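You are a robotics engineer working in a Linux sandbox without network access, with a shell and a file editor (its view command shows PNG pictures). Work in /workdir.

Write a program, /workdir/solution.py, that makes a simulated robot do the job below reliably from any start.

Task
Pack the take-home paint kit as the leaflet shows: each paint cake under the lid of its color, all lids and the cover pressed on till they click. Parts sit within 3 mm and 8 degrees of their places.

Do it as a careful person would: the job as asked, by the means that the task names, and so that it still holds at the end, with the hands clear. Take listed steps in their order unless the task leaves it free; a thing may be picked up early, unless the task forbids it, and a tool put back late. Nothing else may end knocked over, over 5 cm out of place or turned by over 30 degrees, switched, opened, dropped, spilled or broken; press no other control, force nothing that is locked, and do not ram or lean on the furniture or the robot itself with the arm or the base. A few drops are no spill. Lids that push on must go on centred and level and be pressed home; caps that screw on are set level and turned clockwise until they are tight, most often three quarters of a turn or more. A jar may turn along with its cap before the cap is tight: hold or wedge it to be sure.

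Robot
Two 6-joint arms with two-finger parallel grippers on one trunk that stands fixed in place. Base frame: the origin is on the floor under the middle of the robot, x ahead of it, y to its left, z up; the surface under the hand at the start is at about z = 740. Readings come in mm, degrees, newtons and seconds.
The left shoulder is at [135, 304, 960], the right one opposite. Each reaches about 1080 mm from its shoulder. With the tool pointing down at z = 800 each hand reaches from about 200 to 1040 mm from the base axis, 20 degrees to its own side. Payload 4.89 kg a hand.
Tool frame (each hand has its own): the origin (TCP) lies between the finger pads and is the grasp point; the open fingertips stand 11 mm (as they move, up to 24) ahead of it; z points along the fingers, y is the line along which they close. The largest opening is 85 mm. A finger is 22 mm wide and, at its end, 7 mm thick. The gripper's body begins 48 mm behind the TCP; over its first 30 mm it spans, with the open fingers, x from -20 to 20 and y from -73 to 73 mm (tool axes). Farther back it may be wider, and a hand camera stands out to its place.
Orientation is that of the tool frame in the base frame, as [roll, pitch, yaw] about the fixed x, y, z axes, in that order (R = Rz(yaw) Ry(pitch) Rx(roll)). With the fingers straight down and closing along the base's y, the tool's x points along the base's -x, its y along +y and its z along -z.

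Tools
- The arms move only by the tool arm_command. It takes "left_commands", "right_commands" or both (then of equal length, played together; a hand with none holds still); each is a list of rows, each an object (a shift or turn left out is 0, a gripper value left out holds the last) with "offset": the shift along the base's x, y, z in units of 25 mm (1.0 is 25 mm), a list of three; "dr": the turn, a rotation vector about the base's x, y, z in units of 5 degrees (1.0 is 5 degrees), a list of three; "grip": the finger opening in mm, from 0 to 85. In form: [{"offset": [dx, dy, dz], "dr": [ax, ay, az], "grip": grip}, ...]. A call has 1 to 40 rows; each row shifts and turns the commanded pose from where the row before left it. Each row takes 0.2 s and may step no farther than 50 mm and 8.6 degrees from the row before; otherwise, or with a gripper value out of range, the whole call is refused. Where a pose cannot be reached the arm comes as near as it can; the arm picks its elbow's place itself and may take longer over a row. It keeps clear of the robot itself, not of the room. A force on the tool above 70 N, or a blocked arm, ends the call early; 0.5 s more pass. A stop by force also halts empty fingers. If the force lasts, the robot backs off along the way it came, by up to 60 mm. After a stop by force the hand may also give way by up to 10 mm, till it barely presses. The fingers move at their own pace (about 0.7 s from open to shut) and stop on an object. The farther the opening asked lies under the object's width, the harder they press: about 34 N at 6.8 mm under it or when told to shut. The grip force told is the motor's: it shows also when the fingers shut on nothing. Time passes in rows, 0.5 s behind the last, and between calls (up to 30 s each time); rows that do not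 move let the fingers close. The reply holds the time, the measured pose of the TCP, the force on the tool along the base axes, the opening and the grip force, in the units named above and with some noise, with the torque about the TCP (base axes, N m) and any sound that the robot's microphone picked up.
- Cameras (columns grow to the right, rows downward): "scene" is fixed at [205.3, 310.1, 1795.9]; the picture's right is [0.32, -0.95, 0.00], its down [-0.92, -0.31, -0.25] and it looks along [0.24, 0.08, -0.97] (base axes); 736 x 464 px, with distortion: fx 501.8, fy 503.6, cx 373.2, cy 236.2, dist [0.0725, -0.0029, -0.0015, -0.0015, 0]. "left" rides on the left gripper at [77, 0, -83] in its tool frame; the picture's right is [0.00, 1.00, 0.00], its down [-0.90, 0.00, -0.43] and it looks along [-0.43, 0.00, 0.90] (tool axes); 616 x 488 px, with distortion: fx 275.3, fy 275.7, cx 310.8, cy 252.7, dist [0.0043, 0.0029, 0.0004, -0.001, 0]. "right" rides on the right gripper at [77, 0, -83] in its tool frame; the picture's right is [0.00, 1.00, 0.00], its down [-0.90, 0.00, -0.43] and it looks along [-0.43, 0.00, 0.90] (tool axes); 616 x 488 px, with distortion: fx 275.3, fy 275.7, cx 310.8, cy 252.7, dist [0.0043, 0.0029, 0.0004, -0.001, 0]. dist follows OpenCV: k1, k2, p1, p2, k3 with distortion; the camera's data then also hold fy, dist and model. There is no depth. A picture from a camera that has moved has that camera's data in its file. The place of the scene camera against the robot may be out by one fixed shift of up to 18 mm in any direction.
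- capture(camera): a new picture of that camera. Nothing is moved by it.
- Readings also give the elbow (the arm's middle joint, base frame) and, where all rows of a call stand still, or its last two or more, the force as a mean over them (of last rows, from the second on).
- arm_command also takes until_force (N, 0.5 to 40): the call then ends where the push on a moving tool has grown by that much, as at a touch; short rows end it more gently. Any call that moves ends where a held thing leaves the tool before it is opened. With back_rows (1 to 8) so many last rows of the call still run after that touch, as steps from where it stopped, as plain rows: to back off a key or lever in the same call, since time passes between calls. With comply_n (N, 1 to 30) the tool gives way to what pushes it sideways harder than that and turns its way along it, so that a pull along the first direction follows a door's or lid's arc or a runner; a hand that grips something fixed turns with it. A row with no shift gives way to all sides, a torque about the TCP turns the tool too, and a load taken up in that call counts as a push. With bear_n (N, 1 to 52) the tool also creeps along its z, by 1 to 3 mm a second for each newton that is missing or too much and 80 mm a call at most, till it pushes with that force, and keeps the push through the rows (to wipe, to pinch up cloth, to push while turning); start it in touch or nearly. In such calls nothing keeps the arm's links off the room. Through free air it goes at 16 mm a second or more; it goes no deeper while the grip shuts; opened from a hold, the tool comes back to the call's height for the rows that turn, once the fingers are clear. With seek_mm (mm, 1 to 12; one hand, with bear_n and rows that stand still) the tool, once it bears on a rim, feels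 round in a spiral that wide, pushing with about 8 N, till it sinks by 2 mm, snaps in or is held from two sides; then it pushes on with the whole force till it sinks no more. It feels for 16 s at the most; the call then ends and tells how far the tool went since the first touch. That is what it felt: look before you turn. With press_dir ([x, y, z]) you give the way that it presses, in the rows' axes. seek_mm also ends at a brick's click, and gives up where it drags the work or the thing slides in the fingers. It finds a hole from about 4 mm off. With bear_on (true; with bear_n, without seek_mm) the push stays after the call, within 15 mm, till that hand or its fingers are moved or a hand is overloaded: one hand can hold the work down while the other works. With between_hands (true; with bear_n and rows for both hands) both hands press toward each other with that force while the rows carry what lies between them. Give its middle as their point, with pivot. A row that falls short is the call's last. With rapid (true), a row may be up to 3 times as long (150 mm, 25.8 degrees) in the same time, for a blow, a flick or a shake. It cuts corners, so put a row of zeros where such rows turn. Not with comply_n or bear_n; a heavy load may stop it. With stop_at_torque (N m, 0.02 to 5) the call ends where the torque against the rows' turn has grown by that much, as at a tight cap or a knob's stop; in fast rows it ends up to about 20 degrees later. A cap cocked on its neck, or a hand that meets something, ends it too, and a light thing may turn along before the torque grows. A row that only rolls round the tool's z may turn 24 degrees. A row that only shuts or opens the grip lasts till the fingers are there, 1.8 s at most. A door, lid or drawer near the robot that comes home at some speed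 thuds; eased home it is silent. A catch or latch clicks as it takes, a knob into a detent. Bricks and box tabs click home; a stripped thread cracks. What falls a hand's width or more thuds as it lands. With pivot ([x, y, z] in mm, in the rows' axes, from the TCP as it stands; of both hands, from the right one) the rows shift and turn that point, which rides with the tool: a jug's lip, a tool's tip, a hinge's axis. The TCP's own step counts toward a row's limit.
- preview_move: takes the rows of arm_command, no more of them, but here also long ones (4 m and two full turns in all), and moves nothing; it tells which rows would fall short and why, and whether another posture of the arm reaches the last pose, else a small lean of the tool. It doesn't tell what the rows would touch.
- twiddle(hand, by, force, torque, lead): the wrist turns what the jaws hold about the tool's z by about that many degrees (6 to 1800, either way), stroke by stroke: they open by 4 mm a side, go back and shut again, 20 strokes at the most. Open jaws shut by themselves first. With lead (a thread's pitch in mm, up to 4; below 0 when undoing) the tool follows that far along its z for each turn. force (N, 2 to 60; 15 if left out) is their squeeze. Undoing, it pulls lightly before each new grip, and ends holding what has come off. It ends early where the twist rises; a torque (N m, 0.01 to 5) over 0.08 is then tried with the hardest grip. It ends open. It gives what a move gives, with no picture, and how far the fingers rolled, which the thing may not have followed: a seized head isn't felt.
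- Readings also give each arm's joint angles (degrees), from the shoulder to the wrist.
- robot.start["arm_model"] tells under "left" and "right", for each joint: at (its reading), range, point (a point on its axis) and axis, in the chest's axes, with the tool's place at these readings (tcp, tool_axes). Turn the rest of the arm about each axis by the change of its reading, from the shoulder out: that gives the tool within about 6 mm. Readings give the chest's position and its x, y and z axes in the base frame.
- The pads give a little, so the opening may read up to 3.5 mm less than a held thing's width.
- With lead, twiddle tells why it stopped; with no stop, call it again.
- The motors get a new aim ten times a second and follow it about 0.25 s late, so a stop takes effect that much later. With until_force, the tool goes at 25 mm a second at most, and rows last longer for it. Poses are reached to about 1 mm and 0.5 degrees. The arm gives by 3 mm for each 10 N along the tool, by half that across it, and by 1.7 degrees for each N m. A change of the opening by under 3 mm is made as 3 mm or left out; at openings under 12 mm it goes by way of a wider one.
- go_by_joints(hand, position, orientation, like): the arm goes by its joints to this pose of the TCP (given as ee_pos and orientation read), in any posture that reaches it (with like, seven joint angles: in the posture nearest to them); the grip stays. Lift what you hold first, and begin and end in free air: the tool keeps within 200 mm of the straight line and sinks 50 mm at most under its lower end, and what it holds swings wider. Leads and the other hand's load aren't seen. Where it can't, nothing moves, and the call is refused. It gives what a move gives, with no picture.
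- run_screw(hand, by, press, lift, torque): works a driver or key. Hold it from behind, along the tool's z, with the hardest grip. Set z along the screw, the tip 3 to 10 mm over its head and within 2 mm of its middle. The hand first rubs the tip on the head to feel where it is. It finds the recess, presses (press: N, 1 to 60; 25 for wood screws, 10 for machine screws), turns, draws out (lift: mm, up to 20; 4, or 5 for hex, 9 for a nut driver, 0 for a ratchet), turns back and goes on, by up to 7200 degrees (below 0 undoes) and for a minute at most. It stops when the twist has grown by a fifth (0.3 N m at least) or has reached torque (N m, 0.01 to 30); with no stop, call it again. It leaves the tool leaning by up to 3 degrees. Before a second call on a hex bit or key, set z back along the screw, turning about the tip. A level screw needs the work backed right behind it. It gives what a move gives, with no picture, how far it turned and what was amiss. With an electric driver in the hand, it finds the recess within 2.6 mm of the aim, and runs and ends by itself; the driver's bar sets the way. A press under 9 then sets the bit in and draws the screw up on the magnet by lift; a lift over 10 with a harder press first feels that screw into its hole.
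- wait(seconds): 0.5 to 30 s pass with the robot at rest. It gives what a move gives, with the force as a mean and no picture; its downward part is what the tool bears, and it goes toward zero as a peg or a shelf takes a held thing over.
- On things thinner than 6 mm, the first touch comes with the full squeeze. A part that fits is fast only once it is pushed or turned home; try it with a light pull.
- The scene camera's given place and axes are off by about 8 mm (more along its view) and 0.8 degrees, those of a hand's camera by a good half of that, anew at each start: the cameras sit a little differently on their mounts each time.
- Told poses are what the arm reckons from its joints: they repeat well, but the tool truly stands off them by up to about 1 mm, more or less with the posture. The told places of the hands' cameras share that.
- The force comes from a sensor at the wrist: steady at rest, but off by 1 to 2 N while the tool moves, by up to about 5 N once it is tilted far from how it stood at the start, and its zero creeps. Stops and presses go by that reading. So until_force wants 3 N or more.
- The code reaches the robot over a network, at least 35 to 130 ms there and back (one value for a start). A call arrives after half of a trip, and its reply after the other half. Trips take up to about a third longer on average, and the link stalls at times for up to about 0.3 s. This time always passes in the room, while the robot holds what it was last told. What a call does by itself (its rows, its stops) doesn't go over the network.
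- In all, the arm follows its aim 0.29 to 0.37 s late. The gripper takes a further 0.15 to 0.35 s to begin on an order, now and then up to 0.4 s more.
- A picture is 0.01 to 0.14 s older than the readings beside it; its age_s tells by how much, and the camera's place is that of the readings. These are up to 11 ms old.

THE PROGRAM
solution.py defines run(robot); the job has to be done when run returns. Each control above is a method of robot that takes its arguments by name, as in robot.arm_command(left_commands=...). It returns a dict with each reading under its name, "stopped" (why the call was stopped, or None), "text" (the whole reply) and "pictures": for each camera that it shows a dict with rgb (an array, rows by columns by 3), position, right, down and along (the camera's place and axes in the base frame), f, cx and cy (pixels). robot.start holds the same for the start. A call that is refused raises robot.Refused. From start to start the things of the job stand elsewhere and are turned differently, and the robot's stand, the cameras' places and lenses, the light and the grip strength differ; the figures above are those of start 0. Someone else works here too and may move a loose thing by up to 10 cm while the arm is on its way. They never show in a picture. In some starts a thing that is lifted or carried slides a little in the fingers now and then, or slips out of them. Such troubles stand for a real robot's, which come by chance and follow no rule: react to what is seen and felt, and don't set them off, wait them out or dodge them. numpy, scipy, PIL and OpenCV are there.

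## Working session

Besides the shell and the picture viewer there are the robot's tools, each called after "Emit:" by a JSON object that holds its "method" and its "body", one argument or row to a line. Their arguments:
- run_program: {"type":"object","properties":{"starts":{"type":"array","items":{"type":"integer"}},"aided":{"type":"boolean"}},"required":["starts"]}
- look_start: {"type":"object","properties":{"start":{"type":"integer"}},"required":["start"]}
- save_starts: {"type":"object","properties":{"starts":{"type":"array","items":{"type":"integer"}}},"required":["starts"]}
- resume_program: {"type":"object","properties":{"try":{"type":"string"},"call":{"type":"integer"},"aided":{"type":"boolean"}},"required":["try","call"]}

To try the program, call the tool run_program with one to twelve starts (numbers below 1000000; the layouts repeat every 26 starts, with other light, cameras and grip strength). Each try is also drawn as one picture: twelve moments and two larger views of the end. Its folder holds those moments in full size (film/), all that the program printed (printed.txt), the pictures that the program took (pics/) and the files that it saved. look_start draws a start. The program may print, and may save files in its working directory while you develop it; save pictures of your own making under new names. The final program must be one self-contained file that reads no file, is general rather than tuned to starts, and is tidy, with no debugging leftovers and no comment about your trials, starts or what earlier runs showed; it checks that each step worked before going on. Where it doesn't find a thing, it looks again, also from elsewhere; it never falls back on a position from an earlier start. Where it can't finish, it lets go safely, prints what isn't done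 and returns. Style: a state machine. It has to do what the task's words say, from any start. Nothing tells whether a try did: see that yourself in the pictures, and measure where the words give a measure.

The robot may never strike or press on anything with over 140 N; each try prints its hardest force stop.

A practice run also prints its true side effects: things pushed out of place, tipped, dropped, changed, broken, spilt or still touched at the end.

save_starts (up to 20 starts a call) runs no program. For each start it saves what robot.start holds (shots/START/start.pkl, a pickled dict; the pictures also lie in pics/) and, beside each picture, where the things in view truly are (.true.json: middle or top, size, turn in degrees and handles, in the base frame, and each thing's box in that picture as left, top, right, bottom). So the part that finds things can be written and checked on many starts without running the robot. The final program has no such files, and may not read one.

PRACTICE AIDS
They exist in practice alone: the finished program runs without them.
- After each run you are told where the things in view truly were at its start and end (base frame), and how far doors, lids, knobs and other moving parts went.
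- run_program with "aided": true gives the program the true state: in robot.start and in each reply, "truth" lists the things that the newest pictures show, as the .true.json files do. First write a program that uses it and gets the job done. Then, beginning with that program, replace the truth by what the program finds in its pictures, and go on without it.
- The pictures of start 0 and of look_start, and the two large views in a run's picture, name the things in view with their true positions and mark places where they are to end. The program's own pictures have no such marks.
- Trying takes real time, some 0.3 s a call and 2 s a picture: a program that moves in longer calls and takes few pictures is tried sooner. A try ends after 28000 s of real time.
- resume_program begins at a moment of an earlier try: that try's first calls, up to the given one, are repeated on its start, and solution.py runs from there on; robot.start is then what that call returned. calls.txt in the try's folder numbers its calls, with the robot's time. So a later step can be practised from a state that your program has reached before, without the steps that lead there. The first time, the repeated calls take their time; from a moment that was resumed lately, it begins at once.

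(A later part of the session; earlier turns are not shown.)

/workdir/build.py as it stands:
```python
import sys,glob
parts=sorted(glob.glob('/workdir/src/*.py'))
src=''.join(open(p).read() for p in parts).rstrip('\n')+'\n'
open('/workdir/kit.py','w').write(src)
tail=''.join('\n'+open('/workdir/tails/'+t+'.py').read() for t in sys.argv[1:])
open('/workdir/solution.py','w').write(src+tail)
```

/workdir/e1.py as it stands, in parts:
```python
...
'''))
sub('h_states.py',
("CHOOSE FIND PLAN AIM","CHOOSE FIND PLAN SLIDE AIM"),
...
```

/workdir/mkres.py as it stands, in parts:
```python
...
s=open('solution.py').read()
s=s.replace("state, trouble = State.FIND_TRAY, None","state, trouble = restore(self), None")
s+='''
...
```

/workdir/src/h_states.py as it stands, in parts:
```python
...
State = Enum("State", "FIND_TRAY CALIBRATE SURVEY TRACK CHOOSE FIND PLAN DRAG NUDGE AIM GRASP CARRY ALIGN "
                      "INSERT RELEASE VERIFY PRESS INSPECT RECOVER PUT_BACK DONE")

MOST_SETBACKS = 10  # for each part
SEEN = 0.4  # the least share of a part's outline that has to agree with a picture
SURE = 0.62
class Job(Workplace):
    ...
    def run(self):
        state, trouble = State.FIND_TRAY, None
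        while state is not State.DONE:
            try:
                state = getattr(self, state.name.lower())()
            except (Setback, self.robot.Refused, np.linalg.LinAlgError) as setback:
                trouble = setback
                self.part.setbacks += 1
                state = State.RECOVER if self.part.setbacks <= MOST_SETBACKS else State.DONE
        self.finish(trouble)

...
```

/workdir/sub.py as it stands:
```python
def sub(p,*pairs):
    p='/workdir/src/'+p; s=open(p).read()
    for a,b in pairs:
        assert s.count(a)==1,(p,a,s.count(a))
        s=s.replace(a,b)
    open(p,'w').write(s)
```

```bash
cd /workdir && python - <<'E'
from sub import sub
sub('h_states.py',('''        state, trouble = State.FIND_TRAY, None
        while state is not State.DONE:
            try:
''','''        state, trouble, steps = State.FIND_TRAY, "it takes too many steps", 0
        while state is not State.DONE and steps < MOST_STEPS:
            steps += 1
            try:
'''),("MOST_SETBACKS = 10  # for each part\n","MOST_STEPS = 1000\nMOST_SETBACKS = 10  # for each part\n"))
E
sed -i 's/s=s.replace("state, trouble = State.FIND_TRAY, None","state, trouble = restore(self), None")/s=s.replace("steps = State.FIND_TRAY,","steps = restore(self),")/' mkres.py; grep -n restore mkres.py | head -2; python build.py; python -c "import solution"; wc solution.py; md5sum solution.py
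```

```text
1:# mkres.py RUN N [STATE]: solution.py that restores the job as it was at call N of RUN
10:s=s.replace("steps = State.FIND_TRAY,","steps = restore(self),")
 1880 11436 91861 solution.py
e3c57accb7c3c5012c1e1af1c4368887  solution.py
```

View /workdir/runs/030_start95/film.png

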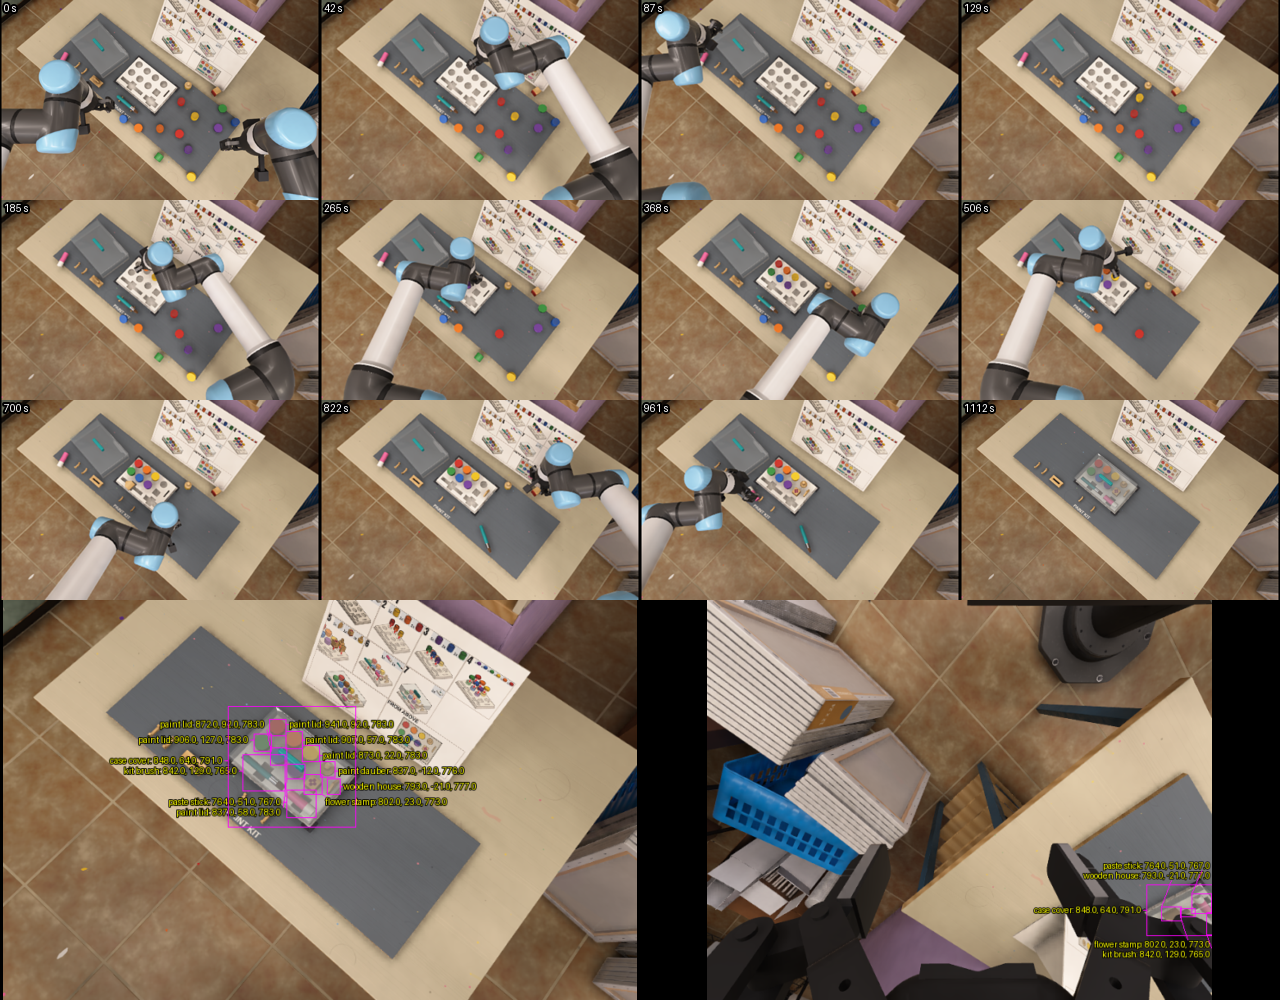

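Emit:
{"method": "run_program", "body": {
  "starts": [1040,2315,5748,13005,20782,39007,52016,78009,130010,260011,520012,780013]
}}

```text
start 1040: the program ran to its end; ended at 721 s after 416 calls; force stops 0; side effects: none; picture: runs/031_start1040/film.png
truly, at the start (base frame, mm): paint cake middle [583.0, 140.0, 766.0], turned -45.0 degrees; paint cake middle [315.0, 157.0, 760.0], turned 87.0 degrees; paint cake middle [574.0, 316.0, 766.0], turned -107.0 degrees; paint cake middle [674.0, 215.0, 756.0], turned 83.0 degrees; paint cake middle [423.0, 137.0, 766.0], turned -4.0 degrees; paint cake middle [498.0, 261.0, 766.0], turned -9.0 degrees; paint dauber middle [419.0, 86.0, 771.0], turned -19.0 degrees; flower stamp middle [285.0, 240.0, 754.0], turned 161.0 degrees; wooden house middle [370.0, 675.0, 772.0], turned -90.0 degrees; kit brush middle [369.0, 322.0, 759.0], turned -14.0 degrees; paste stick middle [343.0, 799.0, 762.0], turned 89.0 degrees; paint lid middle [335.0, 78.0, 753.0], turned -114.0 degrees; paint lid middle [364.0, 375.0, 757.0], turned 1.0 degrees; paint lid middle [619.0, 435.0, 757.0], turned -86.0 degrees; paint lid middle [396.0, 255.0, 757.0], turned -5.0 degrees; paint lid middle [500.0, 108.0, 757.0], turned -145.0 degrees
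truly, at the end (base frame, mm): paint cake middle [552.0, 581.0, 771.0], turned 13.0 degrees; paint cake middle [502.0, 581.0, 771.0], turned 168.0 degrees; paint cake middle [502.0, 532.0, 771.0], turned 96.0 degrees; paint dauber middle [552.0, 435.0, 776.0], turned 2.0 degrees; flower stamp middle [502.0, 434.0, 773.0], turned 90.0 degrees; wooden house middle [528.0, 397.0, 777.0], turned -180.0 degrees; kit brush middle [454.0, 539.0, 764.0], turned -90.0 degrees; paste stick middle [455.0, 427.0, 768.0], turned -89.0 degrees; paint lid middle [552.0, 581.0, 783.0], turned 59.0 degrees; paint lid middle [552.0, 532.0, 783.0], turned 14.0 degrees; paint lid middle [552.0, 483.0, 783.0], turned -143.0 degrees; paint lid middle [502.0, 581.0, 783.0], turned 49.0 degrees; paint lid middle [502.0, 532.0, 783.0], turned -74.0 degrees; paint lid middle [502.0, 483.0, 783.0], turned 141.0 degrees; case cover middle [505.0, 495.0, 791.0], turned -90.0 degrees; kit case middle [505.0, 495.0, 761.0], turned -90.0 degrees
The paint kit is packed.

start 2315: the program ran to its end; ended at 753 s after 419 calls; force stops 0; side effects: none; picture: runs/031_start2315/film.png
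truly, at the start (base frame, mm): paint cake middle [541.0, 243.0, 766.0], turned -10.0 degrees; paint cake middle [600.0, 158.0, 766.0], turned 8.0 degrees; paint cake middle [457.0, 59.0, 759.0], turned -16.0 degrees; paint cake middle [613.0, 79.0, 766.0], turned -70.0 degrees; paint cake middle [489.0, 251.0, 766.0], turned -110.0 degrees; paint cake middle [537.0, 169.0, 766.0], turned -140.0 degrees; paint dauber middle [617.0, 353.0, 771.0], turned -111.0 degrees; flower stamp middle [316.0, 101.0, 763.0], turned -55.0 degrees; wooden house middle [370.0, 675.0, 772.0], turned -90.0 degrees; kit brush middle [325.0, 467.0, 758.0], turned 29.0 degrees; paste stick middle [521.0, 697.0, 762.0], turned 9.0 degrees; paint lid middle [465.0, 329.0, 757.0], turned -52.0 degrees; paint lid middle [389.0, 384.0, 757.0], turned 64.0 degrees; paint lid middle [616.0, 273.0, 757.0], turned 93.0 degrees; paint lid middle [451.0, 123.0, 757.0], turned 134.0 degrees; paint lid middle [391.0, 170.0, 757.0], turned 179.0 degrees
truly, at the end (base frame, mm): paint cake middle [552.0, 581.0, 771.0], turned 46.0 degrees; paint cake middle [502.0, 580.0, 771.0], turned 0.0 degrees; paint cake middle [502.0, 531.0, 771.0], turned -67.0 degrees; paint cake middle [503.0, 482.0, 771.0], turned -98.0 degrees; paint dauber middle [553.0, 433.0, 776.0], turned -122.0 degrees; flower stamp middle [503.0, 433.0, 773.0], turned 0.0 degrees; wooden house middle [528.0, 397.0, 777.0], turned -180.0 degrees; kit brush middle [454.0, 538.0, 765.0], turned -90.0 degrees; paste stick middle [455.0, 425.0, 768.0], turned -90.0 degrees; paint lid middle [552.0, 581.0, 783.0], turned -10.0 degrees; paint lid middle [552.0, 532.0, 783.0], turned 88.0 degrees; paint lid middle [552.0, 483.0,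 783.0], turned 52.0 degrees; paint lid middle [502.0, 580.0, 783.0], turned 114.0 degrees; paint lid middle [502.0, 531.0, 783.0], turned -113.0 degrees; paint lid middle [503.0, 482.0, 783.0], turned 71.0 degrees; case cover middle [505.0, 494.0, 791.0], turned -90.0 degrees
The paint kit is packed.

start 5748: the program ran to its end; ended at 705 s after 402 calls; force stops 0; side effects: none; picture: runs/031_start5748/film.png
truly, at the start (base frame, mm): paint cake middle [590.0, 9.0, 766.0], turned 32.0 degrees; paint cake middle [605.0, 127.0, 766.0], turned -145.0 degrees; paint cake middle [682.0, -141.0, 766.0], turned -15.0 degrees; paint cake middle [381.0, -178.0, 756.0], turned -42.0 degrees; paint cake middle [450.0, -101.0, 766.0], turned -51.0 degrees; paint cake middle [482.0, -225.0, 766.0], turned -145.0 degrees; paint dauber middle [783.0, -91.0, 771.0], turned 173.0 degrees; flower stamp middle [647.0, -255.0, 768.0], turned 159.0 degrees; wooden house middle [810.0, 286.0, 772.0], turned -135.0 degrees; kit brush middle [657.0, 88.0, 759.0], turned 40.0 degrees; paste stick middle [944.0, 131.0, 762.0], turned -64.0 degrees; paint lid middle [571.0, -201.0, 757.0], turned 71.0 degrees; paint lid middle [619.0, -122.0, 757.0], turned -135.0 degrees; paint lid middle [668.0, -45.0, 757.0], turned -20.0 degrees; paint lid middle [501.0, -51.0, 757.0], turned -39.0 degrees; paint lid middle [718.0, -101.0, 757.0], turned 43.0 degrees
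truly, at the end (base frame, mm): paint cake middle [874.0, 91.0, 771.0], turned 81.0 degrees; paint cake middle [839.0, 56.0, 771.0], turned -131.0 degrees; paint cake middle [804.0, 22.0, 771.0], turned 2.0 degrees; paint cake middle [838.0, 127.0, 771.0], turned -48.0 degrees; paint cake middle [803.0, 92.0, 771.0], turned -6.0 degrees; paint cake middle [768.0, 57.0, 771.0], turned -115.0 degrees; paint dauber middle [769.0, -13.0, 776.0], turned -140.0 degrees; flower stamp middle [734.0, 23.0, 773.0], turned -135.0 degrees; wooden house middle [725.0, -21.0, 777.0], turned 135.0 degrees; kit brush middle [774.0, 129.0, 764.0], turned -135.0 degrees; paste stick middle [695.0, 50.0, 768.0], turned -135.0 degrees; paint lid middle [874.0, 91.0, 783.0], turned 68.0 degrees; paint lid middle [839.0, 56.0, 783.0], turned -141.0 degrees; paint lid middle [804.0, 22.0, 783.0], turned 50.0 degrees; paint lid middle [838.0, 127.0, 783.0], turned -57.0 degrees; paint lid middle [803.0, 92.0, 783.0], turned 95.0 degrees
The paint kit is packed.

start 13005: the program ran to its end; ended at 740 s after 416 calls; force stops 0; side effects: none; picture: runs/031_start13005/film.png
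truly, at the start (base frame, mm): paint cake middle [682.0, -153.0, 766.0], turned -93.0 degrees; paint cake middle [594.0, 38.0, 766.0], turned -105.0 degrees; paint cake middle [571.0, -240.0, 766.0], turned -135.0 degrees; paint cake middle [511.0, -170.0, 766.0], turned 159.0 degrees; paint cake middle [511.0, -258.0, 766.0], turned 5.0 degrees; paint cake middle [476.0, -356.0, 756.0], turned 140.0 degrees; paint dauber middle [444.0, -291.0, 764.0], turned 114.0 degrees; flower stamp middle [605.0, -172.0, 768.0], turned -50.0 degrees; wooden house middle [810.0, 216.0, 772.0], turned -135.0 degrees; kit brush middle [725.0, 156.0, 759.0], turned 26.0 degrees; paste stick middle [940.0, 62.0, 762.0], turned -7.0 degrees; paint lid middle [460.0, -213.0, 757.0], turned 127.0 degrees; paint lid middle [492.0, -97.0, 757.0], turned 70.0 degrees; paint lid middle [402.0, -120.0, 752.0], turned 87.0 degrees; paint lid middle [631.0, 91.0, 757.0], turned 79.0 degrees; paint lid middle [593.0, -302.0, 757.0], turned -21.0 degrees
truly, at the end (base frame, mm): paint cake middle [872.0, 20.0, 771.0], turned -85.0 degrees; paint cake middle [838.0, -14.0, 771.0], turned -130.0 degrees; paint cake middle [803.0, -48.0, 771.0], turned -122.0 degrees; paint cake middle [838.0, 56.0, 771.0], turned 139.0 degrees; paint cake middle [803.0, 22.0, 771.0], turned 10.0 degrees; paint cake middle [768.0, -13.0, 771.0], turned -116.0 degrees; paint dauber middle [767.0, -83.0, 776.0], turned -98.0 degrees; flower stamp middle [733.0, -47.0, 773.0], turned 45.0 degrees; wooden house middle [724.0, -91.0, 777.0], turned 134.0 degrees; kit brush middle [774.0, 59.0, 765.0], turned -135.0 degrees; paste stick middle [695.0, -19.0, 767.0], turned -135.0 degrees; paint lid middle [872.0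, 20.0, 783.0], turned 124.0 degrees; paint lid middle [838.0, -14.0, 783.0], turned 51.0 degrees; paint lid middle [803.0, -48.0, 783.0], turned -136.0 degrees; paint lid middle [838.0, 56.0, 783.0], turned 139.0 degrees; paint lid middle [803.0, 22.0, 783.0], turned 54.0 degrees
The paint kit is packed.

start 20782: the program ran to its end; ended at 650 s after 369 calls; force stops 0; side effects: none; picture: runs/031_start20782/film.png
truly, at the start (base frame, mm): paint cake middle [422.0, 110.0, 759.0], turned -79.0 degrees; paint cake middle [600.0, 259.0, 766.0], turned 86.0 degrees; paint cake middle [423.0, 255.0, 766.0], turned 135.0 degrees; paint cake middle [525.0, 167.0, 766.0], turned 37.0 degrees; paint cake middle [619.0, 474.0, 766.0], turned -48.0 degrees; paint cake middle [527.0, 399.0, 766.0], turned -177.0 degrees; paint dauber middle [575.0, 308.0, 771.0], turned -96.0 degrees; flower stamp middle [340.0, 316.0, 768.0], turned 174.0 degrees; wooden house middle [370.0, 725.0, 772.0], turned -90.0 degrees; kit brush middle [380.0, 333.0, 759.0], turned -90.0 degrees; paste stick middle [377.0, 633.0, 762.0], turned 4.0 degrees; paint lid middle [323.0, 192.0, 753.0], turned 45.0 degrees; paint lid middle [612.0, 183.0, 757.0], turned 75.0 degrees; paint lid middle [349.0, 569.0, 757.0], turned 141.0 degrees; paint lid middle [362.0, 442.0, 757.0], turned -63.0 degrees; paint lid middle [329.0, 127.0, 752.0], turned 142.0 degrees
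truly, at the end (base frame, mm): paint cake middle [552.0, 632.0, 771.0], turned 54.0 degrees; paint cake middle [502.0, 632.0, 771.0], turned 98.0 degrees; paint cake middle [502.0, 582.0, 771.0], turned -23.0 degrees; paint cake middle [502.0, 534.0, 771.0], turned 145.0 degrees; paint dauber middle [551.0, 485.0, 776.0], turned -49.0 degrees; flower stamp middle [501.0, 485.0, 773.0], turned -90.0 degrees; wooden house middle [526.0, 448.0, 777.0], turned -180.0 degrees; kit brush middle [454.0, 588.0, 764.0], turned -90.0 degrees; paste stick middle [455.0, 478.0, 767.0], turned -90.0 degrees; paint lid middle [552.0, 632.0, 783.0], turned 86.0 degrees; paint lid middle [552.0, 583.0, 783.0], turned 124.0 degrees; paint lid middle [552.0, 534.0, 783.0], turned 51.0 degrees; paint lid middle [502.0, 632.0, 783.0], turned -37.0 degrees; paint lid middle [502.0, 582.0, 783.0], turned -29.0 degrees; paint lid middle [502.0, 534.0, 783.0], turned 43.0 degrees; case cover middle [504.0, 546.0, 791.0], turned 90.0 degrees
The paint kit is packed.

start 39007: the program ran to its end; ended at 762 s after 421 calls; force stops 0; side effects: none; picture: runs/031_start39007/film.png
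truly, at the start (base frame, mm): paint cake middle [580.0, -231.0, 766.0], turned -37.0 degrees; paint cake middle [619.0, -266.0, 766.0], turned -60.0 degrees; paint cake middle [707.0, -318.0, 756.0], turned 45.0 degrees; paint cake middle [515.0, 0.0, 759.0], turned 9.0 degrees; paint cake middle [648.0, 47.0, 766.0], turned 48.0 degrees; paint cake middle [527.0, -260.0, 766.0], turned -22.0 degrees; paint dauber middle [588.0, -13.0, 771.0], turned 113.0 degrees; flower stamp middle [721.0, -110.0, 768.0], turned 109.0 degrees; wooden house middle [845.0, 251.0, 772.0], turned -135.0 degrees; kit brush middle [725.0, 117.0, 765.0], turned -135.0 degrees; paste stick middle [1005.0, 93.0, 762.0], turned -45.0 degrees; paint lid middle [496.0, -144.0, 757.0], turned -81.0 degrees; paint lid middle [416.0, -114.0, 754.0], turned -88.0 degrees; paint lid middle [781.0, 217.0, 757.0], turned 158.0 degrees; paint lid middle [678.0, 149.0, 754.0], turned 13.0 degrees; paint lid middle [598.0, -175.0, 757.0], turned -52.0 degrees
truly, at the end (base frame, mm): paint cake middle [908.0, 57.0, 771.0], turned -12.0 degrees; paint cake middle [873.0, 21.0, 771.0], turned -51.0 degrees; paint cake middle [839.0, -13.0, 771.0], turned 27.0 degrees; paint cake middle [838.0, 57.0, 771.0], turned 35.0 degrees; paint cake middle [803.0, 22.0, 771.0], turned -21.0 degrees; paint dauber middle [804.0, -47.0, 776.0], turned 137.0 degrees; flower stamp middle [769.0, -12.0, 773.0], turned -135.0 degrees; wooden house middle [760.0, -56.0, 777.0], turned 135.0 degrees; kit brush middle [808.0, 94.0, 765.0], turned -135.0 degrees; paste stick middle [731.0, 16.0, 767.0], turned -135.0 degrees; paint lid middle [908.0, 57.0, 783.0], turned -34.0 degrees; paint lid middle [873.0,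 21.0, 783.0], turned -37.0 degrees; paint lid middle [839.0, -13.0, 783.0], turned 57.0 degrees; paint lid middle [872.0, 92.0, 783.0], turned -98.0 degrees; paint lid middle [838.0, 57.0, 783.0], turned -54.0 degrees; paint lid middle [803.0, 22.0, 783.0], turned 8.0 degrees
The paint kit is packed.

start 52016: the program ran to its end; ended at 725 s after 419 calls; force stops 0; side effects: none; picture: runs/031_start52016/film.png
truly, at the start (base frame, mm): paint cake middle [639.0, -130.0, 766.0], turned 13.0 degrees; paint cake middle [569.0, -18.0, 759.0], turned 173.0 degrees; paint cake middle [551.0, -361.0, 766.0], turned 53.0 degrees; paint cake middle [445.0, -166.0, 766.0], turned -46.0 degrees; paint cake middle [892.0, -115.0, 766.0], turned 46.0 degrees; paint cake middle [490.0, -67.0, 756.0], turned 49.0 degrees; paint dauber middle [694.0, -305.0, 771.0], turned -163.0 degrees; flower stamp middle [576.0, -302.0, 768.0], turned 47.0 degrees; wooden house middle [845.0, 180.0, 772.0], turned -135.0 degrees; kit brush middle [710.0, 82.0, 759.0], turned 143.0 degrees; paste stick middle [773.0, 156.0, 762.0], turned 178.0 degrees; paint lid middle [590.0, -83.0, 757.0], turned 46.0 degrees; paint lid middle [581.0, -230.0, 757.0], turned 138.0 degrees; paint lid middle [463.0, -296.0, 754.0], turned 51.0 degrees; paint lid middle [644.0, -262.0, 757.0], turned -7.0 degrees; paint lid middle [643.0, -27.0, 757.0], turned -51.0 degrees
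truly, at the end (base frame, mm): paint cake middle [907.0, -15.0, 771.0], turned 35.0 degrees; paint cake middle [873.0, -50.0, 771.0], turned 50.0 degrees; paint cake middle [838.0, -85.0, 771.0], turned 75.0 degrees; paint cake middle [872.0, 20.0, 771.0], turned -64.0 degrees; paint cake middle [838.0, -15.0, 771.0], turned 66.0 degrees; paint cake middle [803.0, -49.0, 771.0], turned 4.0 degrees; paint dauber middle [804.0, -120.0, 776.0], turned -148.0 degrees; flower stamp middle [768.0, -85.0, 773.0], turned 135.0 degrees; wooden house middle [760.0, -128.0, 777.0], turned 135.0 degrees; kit brush middle [808.0, 23.0, 765.0], turned -135.0 degrees; paste stick middle [730.0, -56.0, 767.0], turned -135.0 degrees; paint lid middle [907.0, -15.0, 783.0], turned 28.0 degrees; paint lid middle [873.0, -50.0, 783.0], turned 145.0 degrees; paint lid middle [838.0, -85.0, 783.0], turned 96.0 degrees; paint lid middle [872.0, 20.0, 783.0], turned 4.0 degrees; paint lid middle [838.0, -15.0, 783.0], turned -58.0 degrees
The paint kit is packed.

start 78009: the program ran to its end; ended at 850 s after 465 calls; force stops 0; side effects: none; picture: runs/031_start78009/film.png
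truly, at the start (base frame, mm): paint cake middle [687.0, 172.0, 759.0], turned -82.0 degrees; paint cake middle [449.0, -43.0, 756.0], turned 39.0 degrees; paint cake middle [542.0, -144.0, 766.0], turned 121.0 degrees; paint cake middle [549.0, 56.0, 756.0], turned 49.0 degrees; paint cake middle [726.0, -29.0, 766.0], turned 129.0 degrees; paint cake middle [592.0, -193.0, 766.0], turned -158.0 degrees; paint dauber middle [772.0, -160.0, 771.0], turned -17.0 degrees; flower stamp middle [806.0, -100.0, 768.0], turned -127.0 degrees; wooden house middle [880.0, 286.0, 772.0], turned -135.0 degrees; kit brush middle [760.0, 152.0, 765.0], turned -135.0 degrees; paste stick middle [916.0, 377.0, 762.0], turned 64.0 degrees; paint lid middle [694.0, -209.0, 757.0], turned 154.0 degrees; paint lid middle [614.0, -41.0, 757.0], turned 133.0 degrees; paint lid middle [848.0, 221.0, 757.0], turned -136.0 degrees; paint lid middle [747.0, 216.0, 755.0], turned 6.0 degrees; paint lid middle [678.0, -142.0, 757.0], turned -122.0 degrees
truly, at the end (base frame, mm): paint cake middle [937.0, 95.0, 771.0], turned 147.0 degrees; paint cake middle [903.0, 60.0, 771.0], turned 125.0 degrees; paint cake middle [868.0, 26.0, 771.0], turned 161.0 degrees; paint cake middle [902.0, 131.0, 771.0], turned -100.0 degrees; paint cake middle [867.0, 96.0, 771.0], turned 165.0 degrees; paint cake middle [833.0, 61.0, 771.0], turned -139.0 degrees; paint dauber middle [834.0, -9.0, 776.0], turned 16.0 degrees; flower stamp middle [798.0, 27.0, 773.0], turned -44.0 degrees; wooden house middle [790.0, -17.0, 777.0], turned 136.0 degrees; kit brush middle [837.0, 133.0, 765.0], turned -135.0 degrees; paste stick middle [759.0, 55.0, 767.0], turned -134.0 degrees; paint lid middle [937.0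, 95.0, 783.0], turned -175.0 degrees; paint lid middle [903.0, 60.0, 783.0], turned 161.0 degrees; paint lid middle [868.0, 26.0, 783.0], turned -152.0 degrees; paint lid middle [902.0, 131.0, 783.0], turned 137.0 degrees; paint lid middle [867.0, 96.0, 783.0], turned -15.0 degrees
The paint kit is packed.

start 130010: the program ran to its end; ended at 844 s after 479 calls; force stops 0; side effects: none; picture: runs/031_start130010/film.png
truly, at the start (base frame, mm): paint cake middle [583.0, -324.0, 766.0], turned -82.0 degrees; paint cake middle [710.0, 167.0, 766.0], turned -33.0 degrees; paint cake middle [592.0, -254.0, 766.0], turned 50.0 degrees; paint cake middle [540.0, -278.0, 766.0], turned -87.0 degrees; paint cake middle [707.0, -291.0, 759.0], turned 56.0 degrees; paint cake middle [680.0, -344.0, 756.0], turned 47.0 degrees; paint dauber middle [677.0, -211.0, 771.0], turned -166.0 degrees; flower stamp middle [450.0, -97.0, 768.0], turned 44.0 degrees; wooden house middle [810.0, 216.0, 772.0], turned -135.0 degrees; kit brush middle [585.0, 140.0, 748.0], turned -129.0 degrees; paste stick middle [819.0, 297.0, 760.0], turned -51.0 degrees; paint lid middle [630.0, -160.0, 757.0], turned -139.0 degrees; paint lid middle [463.0, -245.0, 757.0], turned 26.0 degrees; paint lid middle [581.0, -50.0, 757.0], turned 28.0 degrees; paint lid middle [359.0, -179.0, 752.0], turned 15.0 degrees; paint lid middle [513.0, -17.0, 754.0], turned -147.0 degrees
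truly, at the end (base frame, mm): paint cake middle [872.0, 19.0, 771.0], turned -58.0 degrees; paint cake middle [838.0, -16.0, 771.0], turned -52.0 degrees; paint cake middle [803.0, -50.0, 771.0], turned 55.0 degrees; paint cake middle [837.0, 54.0, 771.0], turned -73.0 degrees; paint cake middle [802.0, 20.0, 771.0], turned 117.0 degrees; paint cake middle [767.0, -15.0, 771.0], turned -175.0 degrees; paint dauber middle [768.0, -85.0, 776.0], turned -158.0 degrees; flower stamp middle [732.0, -50.0, 773.0], turned 45.0 degrees; wooden house middle [724.0, -94.0, 777.0], turned -45.0 degrees; kit brush middle [772.0, 58.0, 764.0], turned -135.0 degrees; paste stick middle [694.0, -21.0, 768.0], turned -135.0 degrees; paint lid middle [872.0, 19.0, 783.0], turned -147.0 degrees; paint lid middle [838.0, -16.0, 783.0], turned 15.0 degrees; paint lid middle [803.0, -50.0, 783.0], turned 91.0 degrees; paint lid middle [837.0, 54.0, 783.0], turned -77.0 degrees; paint lid middle [802.0, 20.0, 783.0], turned 151.0 degrees
The paint kit is packed.

start 260011: the program ran to its end; ended at 791 s after 467 calls; force stops 0; side effects: none; picture: runs/031_start260011/film.png
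truly, at the start (base frame, mm): paint cake middle [607.0, 197.0, 756.0], turned -133.0 degrees; paint cake middle [416.0, -124.0, 766.0], turned 113.0 degrees; paint cake middle [668.0, -233.0, 766.0], turned 70.0 degrees; paint cake middle [473.0, -248.0, 759.0], turned -124.0 degrees; paint cake middle [668.0, -73.0, 766.0], turned -135.0 degrees; paint cake middle [613.0, -5.0, 766.0], turned 42.0 degrees; paint dauber middle [597.0, -110.0, 771.0], turned -107.0 degrees; flower stamp middle [822.0, -49.0, 768.0], turned 19.0 degrees; wooden house middle [810.0, 287.0, 772.0], turned -135.0 degrees; kit brush middle [689.0, 152.0, 765.0], turned -135.0 degrees; paste stick middle [943.0, 422.0, 762.0], turned -150.0 degrees; paint lid middle [576.0, 97.0, 757.0], turned 88.0 degrees; paint lid middle [584.0, -250.0, 757.0], turned 107.0 degrees; paint lid middle [458.0, -177.0, 757.0], turned -27.0 degrees; paint lid middle [408.0, -51.0, 754.0], turned -58.0 degrees; paint lid middle [499.0, -134.0, 757.0], turned -63.0 degrees
truly, at the end (base frame, mm): paint cake middle [827.0, 45.0, 771.0], turned 159.0 degrees; paint cake middle [792.0, 10.0, 771.0], turned 91.0 degrees; paint cake middle [826.0, 114.0, 771.0], turned 146.0 degrees; paint dauber middle [758.0, -24.0, 776.0], turned -63.0 degrees; flower stamp middle [722.0, 11.0, 773.0], turned 135.0 degrees; wooden house middle [714.0, -33.0, 777.0], turned 135.0 degrees; kit brush middle [762.0, 118.0, 764.0], turned -135.0 degrees; paste stick middle [684.0, 39.0, 767.0], turned -135.0 degrees; paint lid middle [862.0, 79.0, 783.0], turned 103.0 degrees; paint lid middle [827.0, 45.0, 783.0], turned 147.0 degrees; paint lid middle [792.0, 10.0, 783.0], turned 14.0 degrees; paint lid middle [826.0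, 114.0, 783.0], turned -116.0 degrees; paint lid middle [792.0, 80.0, 783.0], turned 22.0 degrees; paint lid middle [757.0, 45.0, 783.0], turned 126.0 degrees; case cover middle [767.0, 52.0, 791.0], turned -135.0 degrees
The paint kit is packed.

start 520012: the program ran to its end; ended at 610 s after 355 calls; force stops 0; side effects: none; picture: runs/031_start520012/film.png
truly, at the start (base frame, mm): paint cake middle [581.0, 192.0, 766.0], turned 39.0 degrees; paint cake middle [336.0, 478.0, 766.0], turned 80.0 degrees; paint cake middle [457.0, 109.0, 759.0], turned 144.0 degrees; paint cake middle [587.0, 137.0, 766.0], turned 7.0 degrees; paint cake middle [369.0, 240.0, 766.0], turned -104.0 degrees; paint cake middle [370.0, 408.0, 766.0], turned 129.0 degrees; paint dauber middle [465.0, 275.0, 771.0], turned 156.0 degrees; flower stamp middle [396.0, 136.0, 768.0], turned -110.0 degrees; wooden house middle [370.0, 725.0, 772.0], turned -90.0 degrees; kit brush middle [360.0, 637.0, 759.0], turned 47.0 degrees; paste stick middle [376.0, 906.0, 762.0], turned 123.0 degrees; paint lid middle [336.0, 162.0, 757.0], turned 170.0 degrees; paint lid middle [518.0, 354.0, 757.0], turned -123.0 degrees; paint lid middle [452.0, 370.0, 757.0], turned -90.0 degrees; paint lid middle [401.0, 303.0, 757.0], turned -148.0 degrees; paint lid middle [476.0, 210.0, 757.0], turned -67.0 degrees
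truly, at the end (base frame, mm): paint cake middle [552.0, 583.0, 771.0], turned 92.0 degrees; paint cake middle [552.0, 534.0, 771.0], turned -100.0 degrees; paint cake middle [501.0, 632.0, 771.0], turned 70.0 degrees; paint cake middle [502.0, 583.0, 771.0], turned -57.0 degrees; paint dauber middle [551.0, 485.0, 776.0], turned -159.0 degrees; flower stamp middle [502.0, 485.0, 773.0], turned 0.0 degrees; wooden house middle [527.0, 447.0, 777.0], turned 180.0 degrees; kit brush middle [454.0, 589.0, 765.0], turned -90.0 degrees; paste stick middle [454.0, 478.0, 767.0], turned -90.0 degrees; paint lid middle [552.0, 583.0, 783.0], turned -87.0 degrees; paint lid middle [552.0, 534.0, 783.0], turned -61.0 degrees; paint lid middle [501.0, 632.0, 783.0], turned -95.0 degrees; paint lid middle [502.0, 583.0, 783.0], turned 19.0 degrees; paint lid middle [502.0, 533.0, 783.0], turned 169.0 degrees; case cover middle [505.0, 545.0, 791.0], turned -90.0 degrees; kit case middle [505.0, 545.0, 761.0], turned -90.0 degrees
The paint kit is packed.

start 780013: the program ran to its end; ended at 696 s after 390 calls; force stops 0; side effects: none; picture: runs/031_start780013/film.png
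truly, at the start (base frame, mm): paint cake middle [541.0, -250.0, 766.0], turned 51.0 degrees; paint cake middle [622.0, -223.0, 766.0], turned 136.0 degrees; paint cake middle [675.0, -346.0, 766.0], turned -24.0 degrees; paint cake middle [501.0, -200.0, 766.0], turned -51.0 degrees; paint cake middle [574.0, -338.0, 766.0], turned 120.0 degrees; paint cake middle [762.0, -258.0, 766.0], turned 109.0 degrees; paint dauber middle [652.0, -35.0, 771.0], turned 173.0 degrees; flower stamp middle [538.0, -11.0, 754.0], turned 124.0 degrees; wooden house middle [845.0, 180.0, 772.0], turned -135.0 degrees; kit brush middle [743.0, 114.0, 759.0], turned 160.0 degrees; paste stick middle [936.0, 214.0, 762.0], turned -149.0 degrees; paint lid middle [609.0, -278.0, 757.0], turned 139.0 degrees; paint lid middle [466.0, -145.0, 757.0], turned -169.0 degrees; paint lid middle [692.0, -227.0, 757.0], turned -127.0 degrees; paint lid middle [426.0, -196.0, 757.0], turned 112.0 degrees; paint lid middle [738.0, -322.0, 753.0], turned 27.0 degrees
truly, at the end (base frame, mm): paint cake middle [908.0, -16.0, 771.0], turned 73.0 degrees; paint cake middle [872.0, 20.0, 771.0], turned -67.0 degrees; paint cake middle [838.0, -15.0, 771.0], turned 128.0 degrees; paint cake middle [803.0, -49.0, 771.0], turned 101.0 degrees; paint dauber middle [804.0, -120.0, 776.0], turned 162.0 degrees; flower stamp middle [768.0, -85.0, 773.0], turned -135.0 degrees; wooden house middle [759.0, -128.0, 777.0], turned 135.0 degrees; kit brush middle [808.0, 22.0, 765.0], turned -135.0 degrees; paste stick middle [730.0, -56.0, 768.0], turned -135.0 degrees; paint lid middle [908.0, -16.0, 783.0], turned 136.0 degrees; paint lid middle [873.0, -50.0, 783.0], turned -118.0 degrees; paint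 lid middle [838.0, -85.0, 783.0], turned -50.0 degrees; paint lid middle [872.0, 20.0, 783.0], turned 98.0 degrees; paint lid middle [838.0, -15.0, 783.0], turned 144.0 degrees; paint lid middle [803.0, -49.0, 783.0], turned 61.0 degrees; case cover middle [813.0, -43.0, 791.0], turned -135.0 degrees
The paint kit is packed.
```

```bash
cd /workdir && ls runs/031_start260011 runs/031_start260011/film; head -5 runs/031_start260011/calls.txt | cut -c1-300; tail -70 runs/031_start260011/calls.txt | cut -c1-160
```

```text
runs/031_start260011:
calls.txt
film
film.png
pics
printed.txt
solution.py

runs/031_start260011/film:
00_0s.png
01_26s.png
02_68s.png
03_110s.png
04_141s.png
05_184s.png
06_243s.png
07_316s.png
08_399s.png
09_493s.png
10_652s.png
11_791s.png
1 3.7 s arm_command
2 6.7 s arm_command
3 6.7 s capture
4 8.3 s arm_command
5 8.3 s capture
398 683.3 s arm_command
399 686.8 s arm_command
400 688.5 s arm_command
401 690.0 s arm_command
402 693.3 s arm_command
403 693.4 s capture
404 696.7 s arm_command
405 696.7 s capture
406 700.0 s arm_command
407 700.1 s capture
408 704.0 s arm_command
409 704.0 s capture
410 706.7 s arm_command
411 708.0 s arm_command
412 709.3 s arm_command
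413 712.2 s arm_command
414 712.2 s capture
415 713.2 s arm_command
416 714.8 s arm_command
417 716.1 s arm_command
418 717.2 s arm_command
419 717.2 s capture
420 718.2 s arm_command
421 720.3 s arm_command
422 721.6 s arm_command
423 722.5 s arm_command
424 722.6 s capture
425 723.7 s arm_command
426 725.7 s arm_command
427 727.0 s arm_command
428 728.1 s arm_command
429 728.2 s capture
430 729.1 s arm_command
431 731.2 s arm_command
432 732.5 s arm_command
433 733.8 s arm_command
434 737.6 s arm_command
435 737.7 s capture
436 738.6 s arm_command
437 741.1 s arm_command
438 742.8 s arm_command
439 744.1 s arm_command
440 745.6 s arm_command
441 748.1 s arm_command
442 748.2 s capture
443 752.0 s arm_command
444 752.0 s capture
445 755.3 s arm_command
446 755.4 s capture
447 758.7 s arm_command
448 758.7 s capture
449 762.5 s arm_command
450 762.6 s capture
451 765.3 s arm_command
452 767.2 s arm_command
453 768.5 s arm_command
454 772.4 s arm_command
455 772.4 s capture
456 773.4 s arm_command
457 775.2 s arm_command
458 777.8 s arm_command
459 779.1 s arm_command
460 780.5 s arm_command
461 780.6 s capture
462 782.2 s arm_command
463 783.1 s arm_command
464 784.8 s arm_command
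465 786.1 s arm_command
466 787.1 s arm_command
467 791.2 s arm_command
```

View /workdir/runs/031_start260011/film.png

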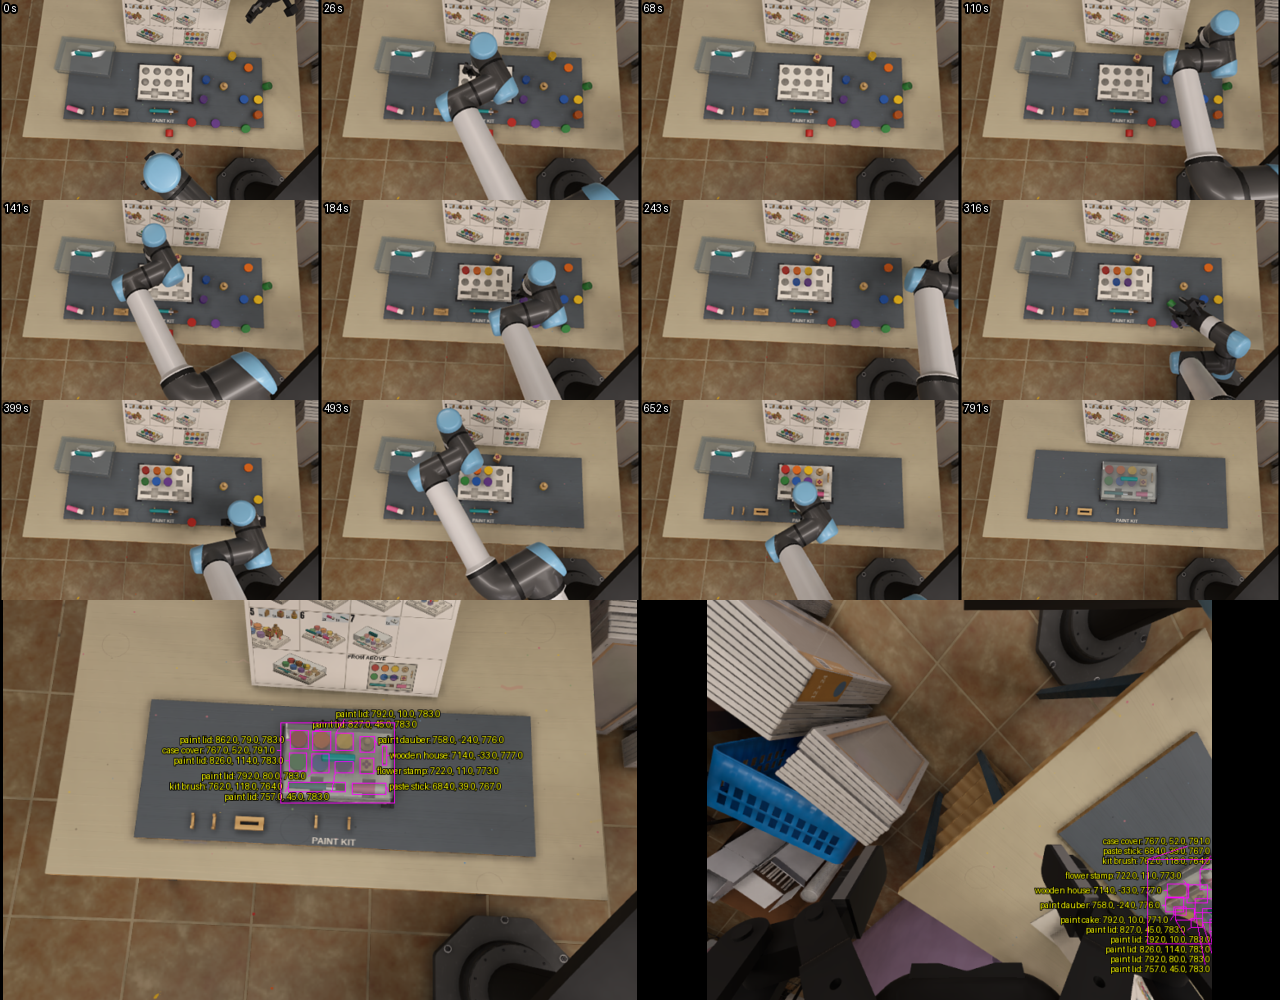

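```bash
cd /workdir && md5sum solution.py && ls runs | tail -14 && ls runs/031_start78009 && ls runs/031_start78009/film && cat runs/031_start78009/printed.txt
```

```text
e3c57accb7c3c5012c1e1af1c4368887  solution.py
030_start95
030_start99
031_start1040
031_start130010
031_start13005
031_start20782
031_start2315
031_start260011
031_start39007
031_start520012
031_start52016
031_start5748
031_start780013
031_start78009
calls.txt
film
film.png
pics
printed.txt
solution.py
00_0s.png
01_25s.png
02_65s.png
03_93s.png
04_153s.png
05_198s.png
06_279s.png
07_350s.png
08_485s.png
09_602s.png
10_790s.png
11_850s.png
The paint kit is packed.
```

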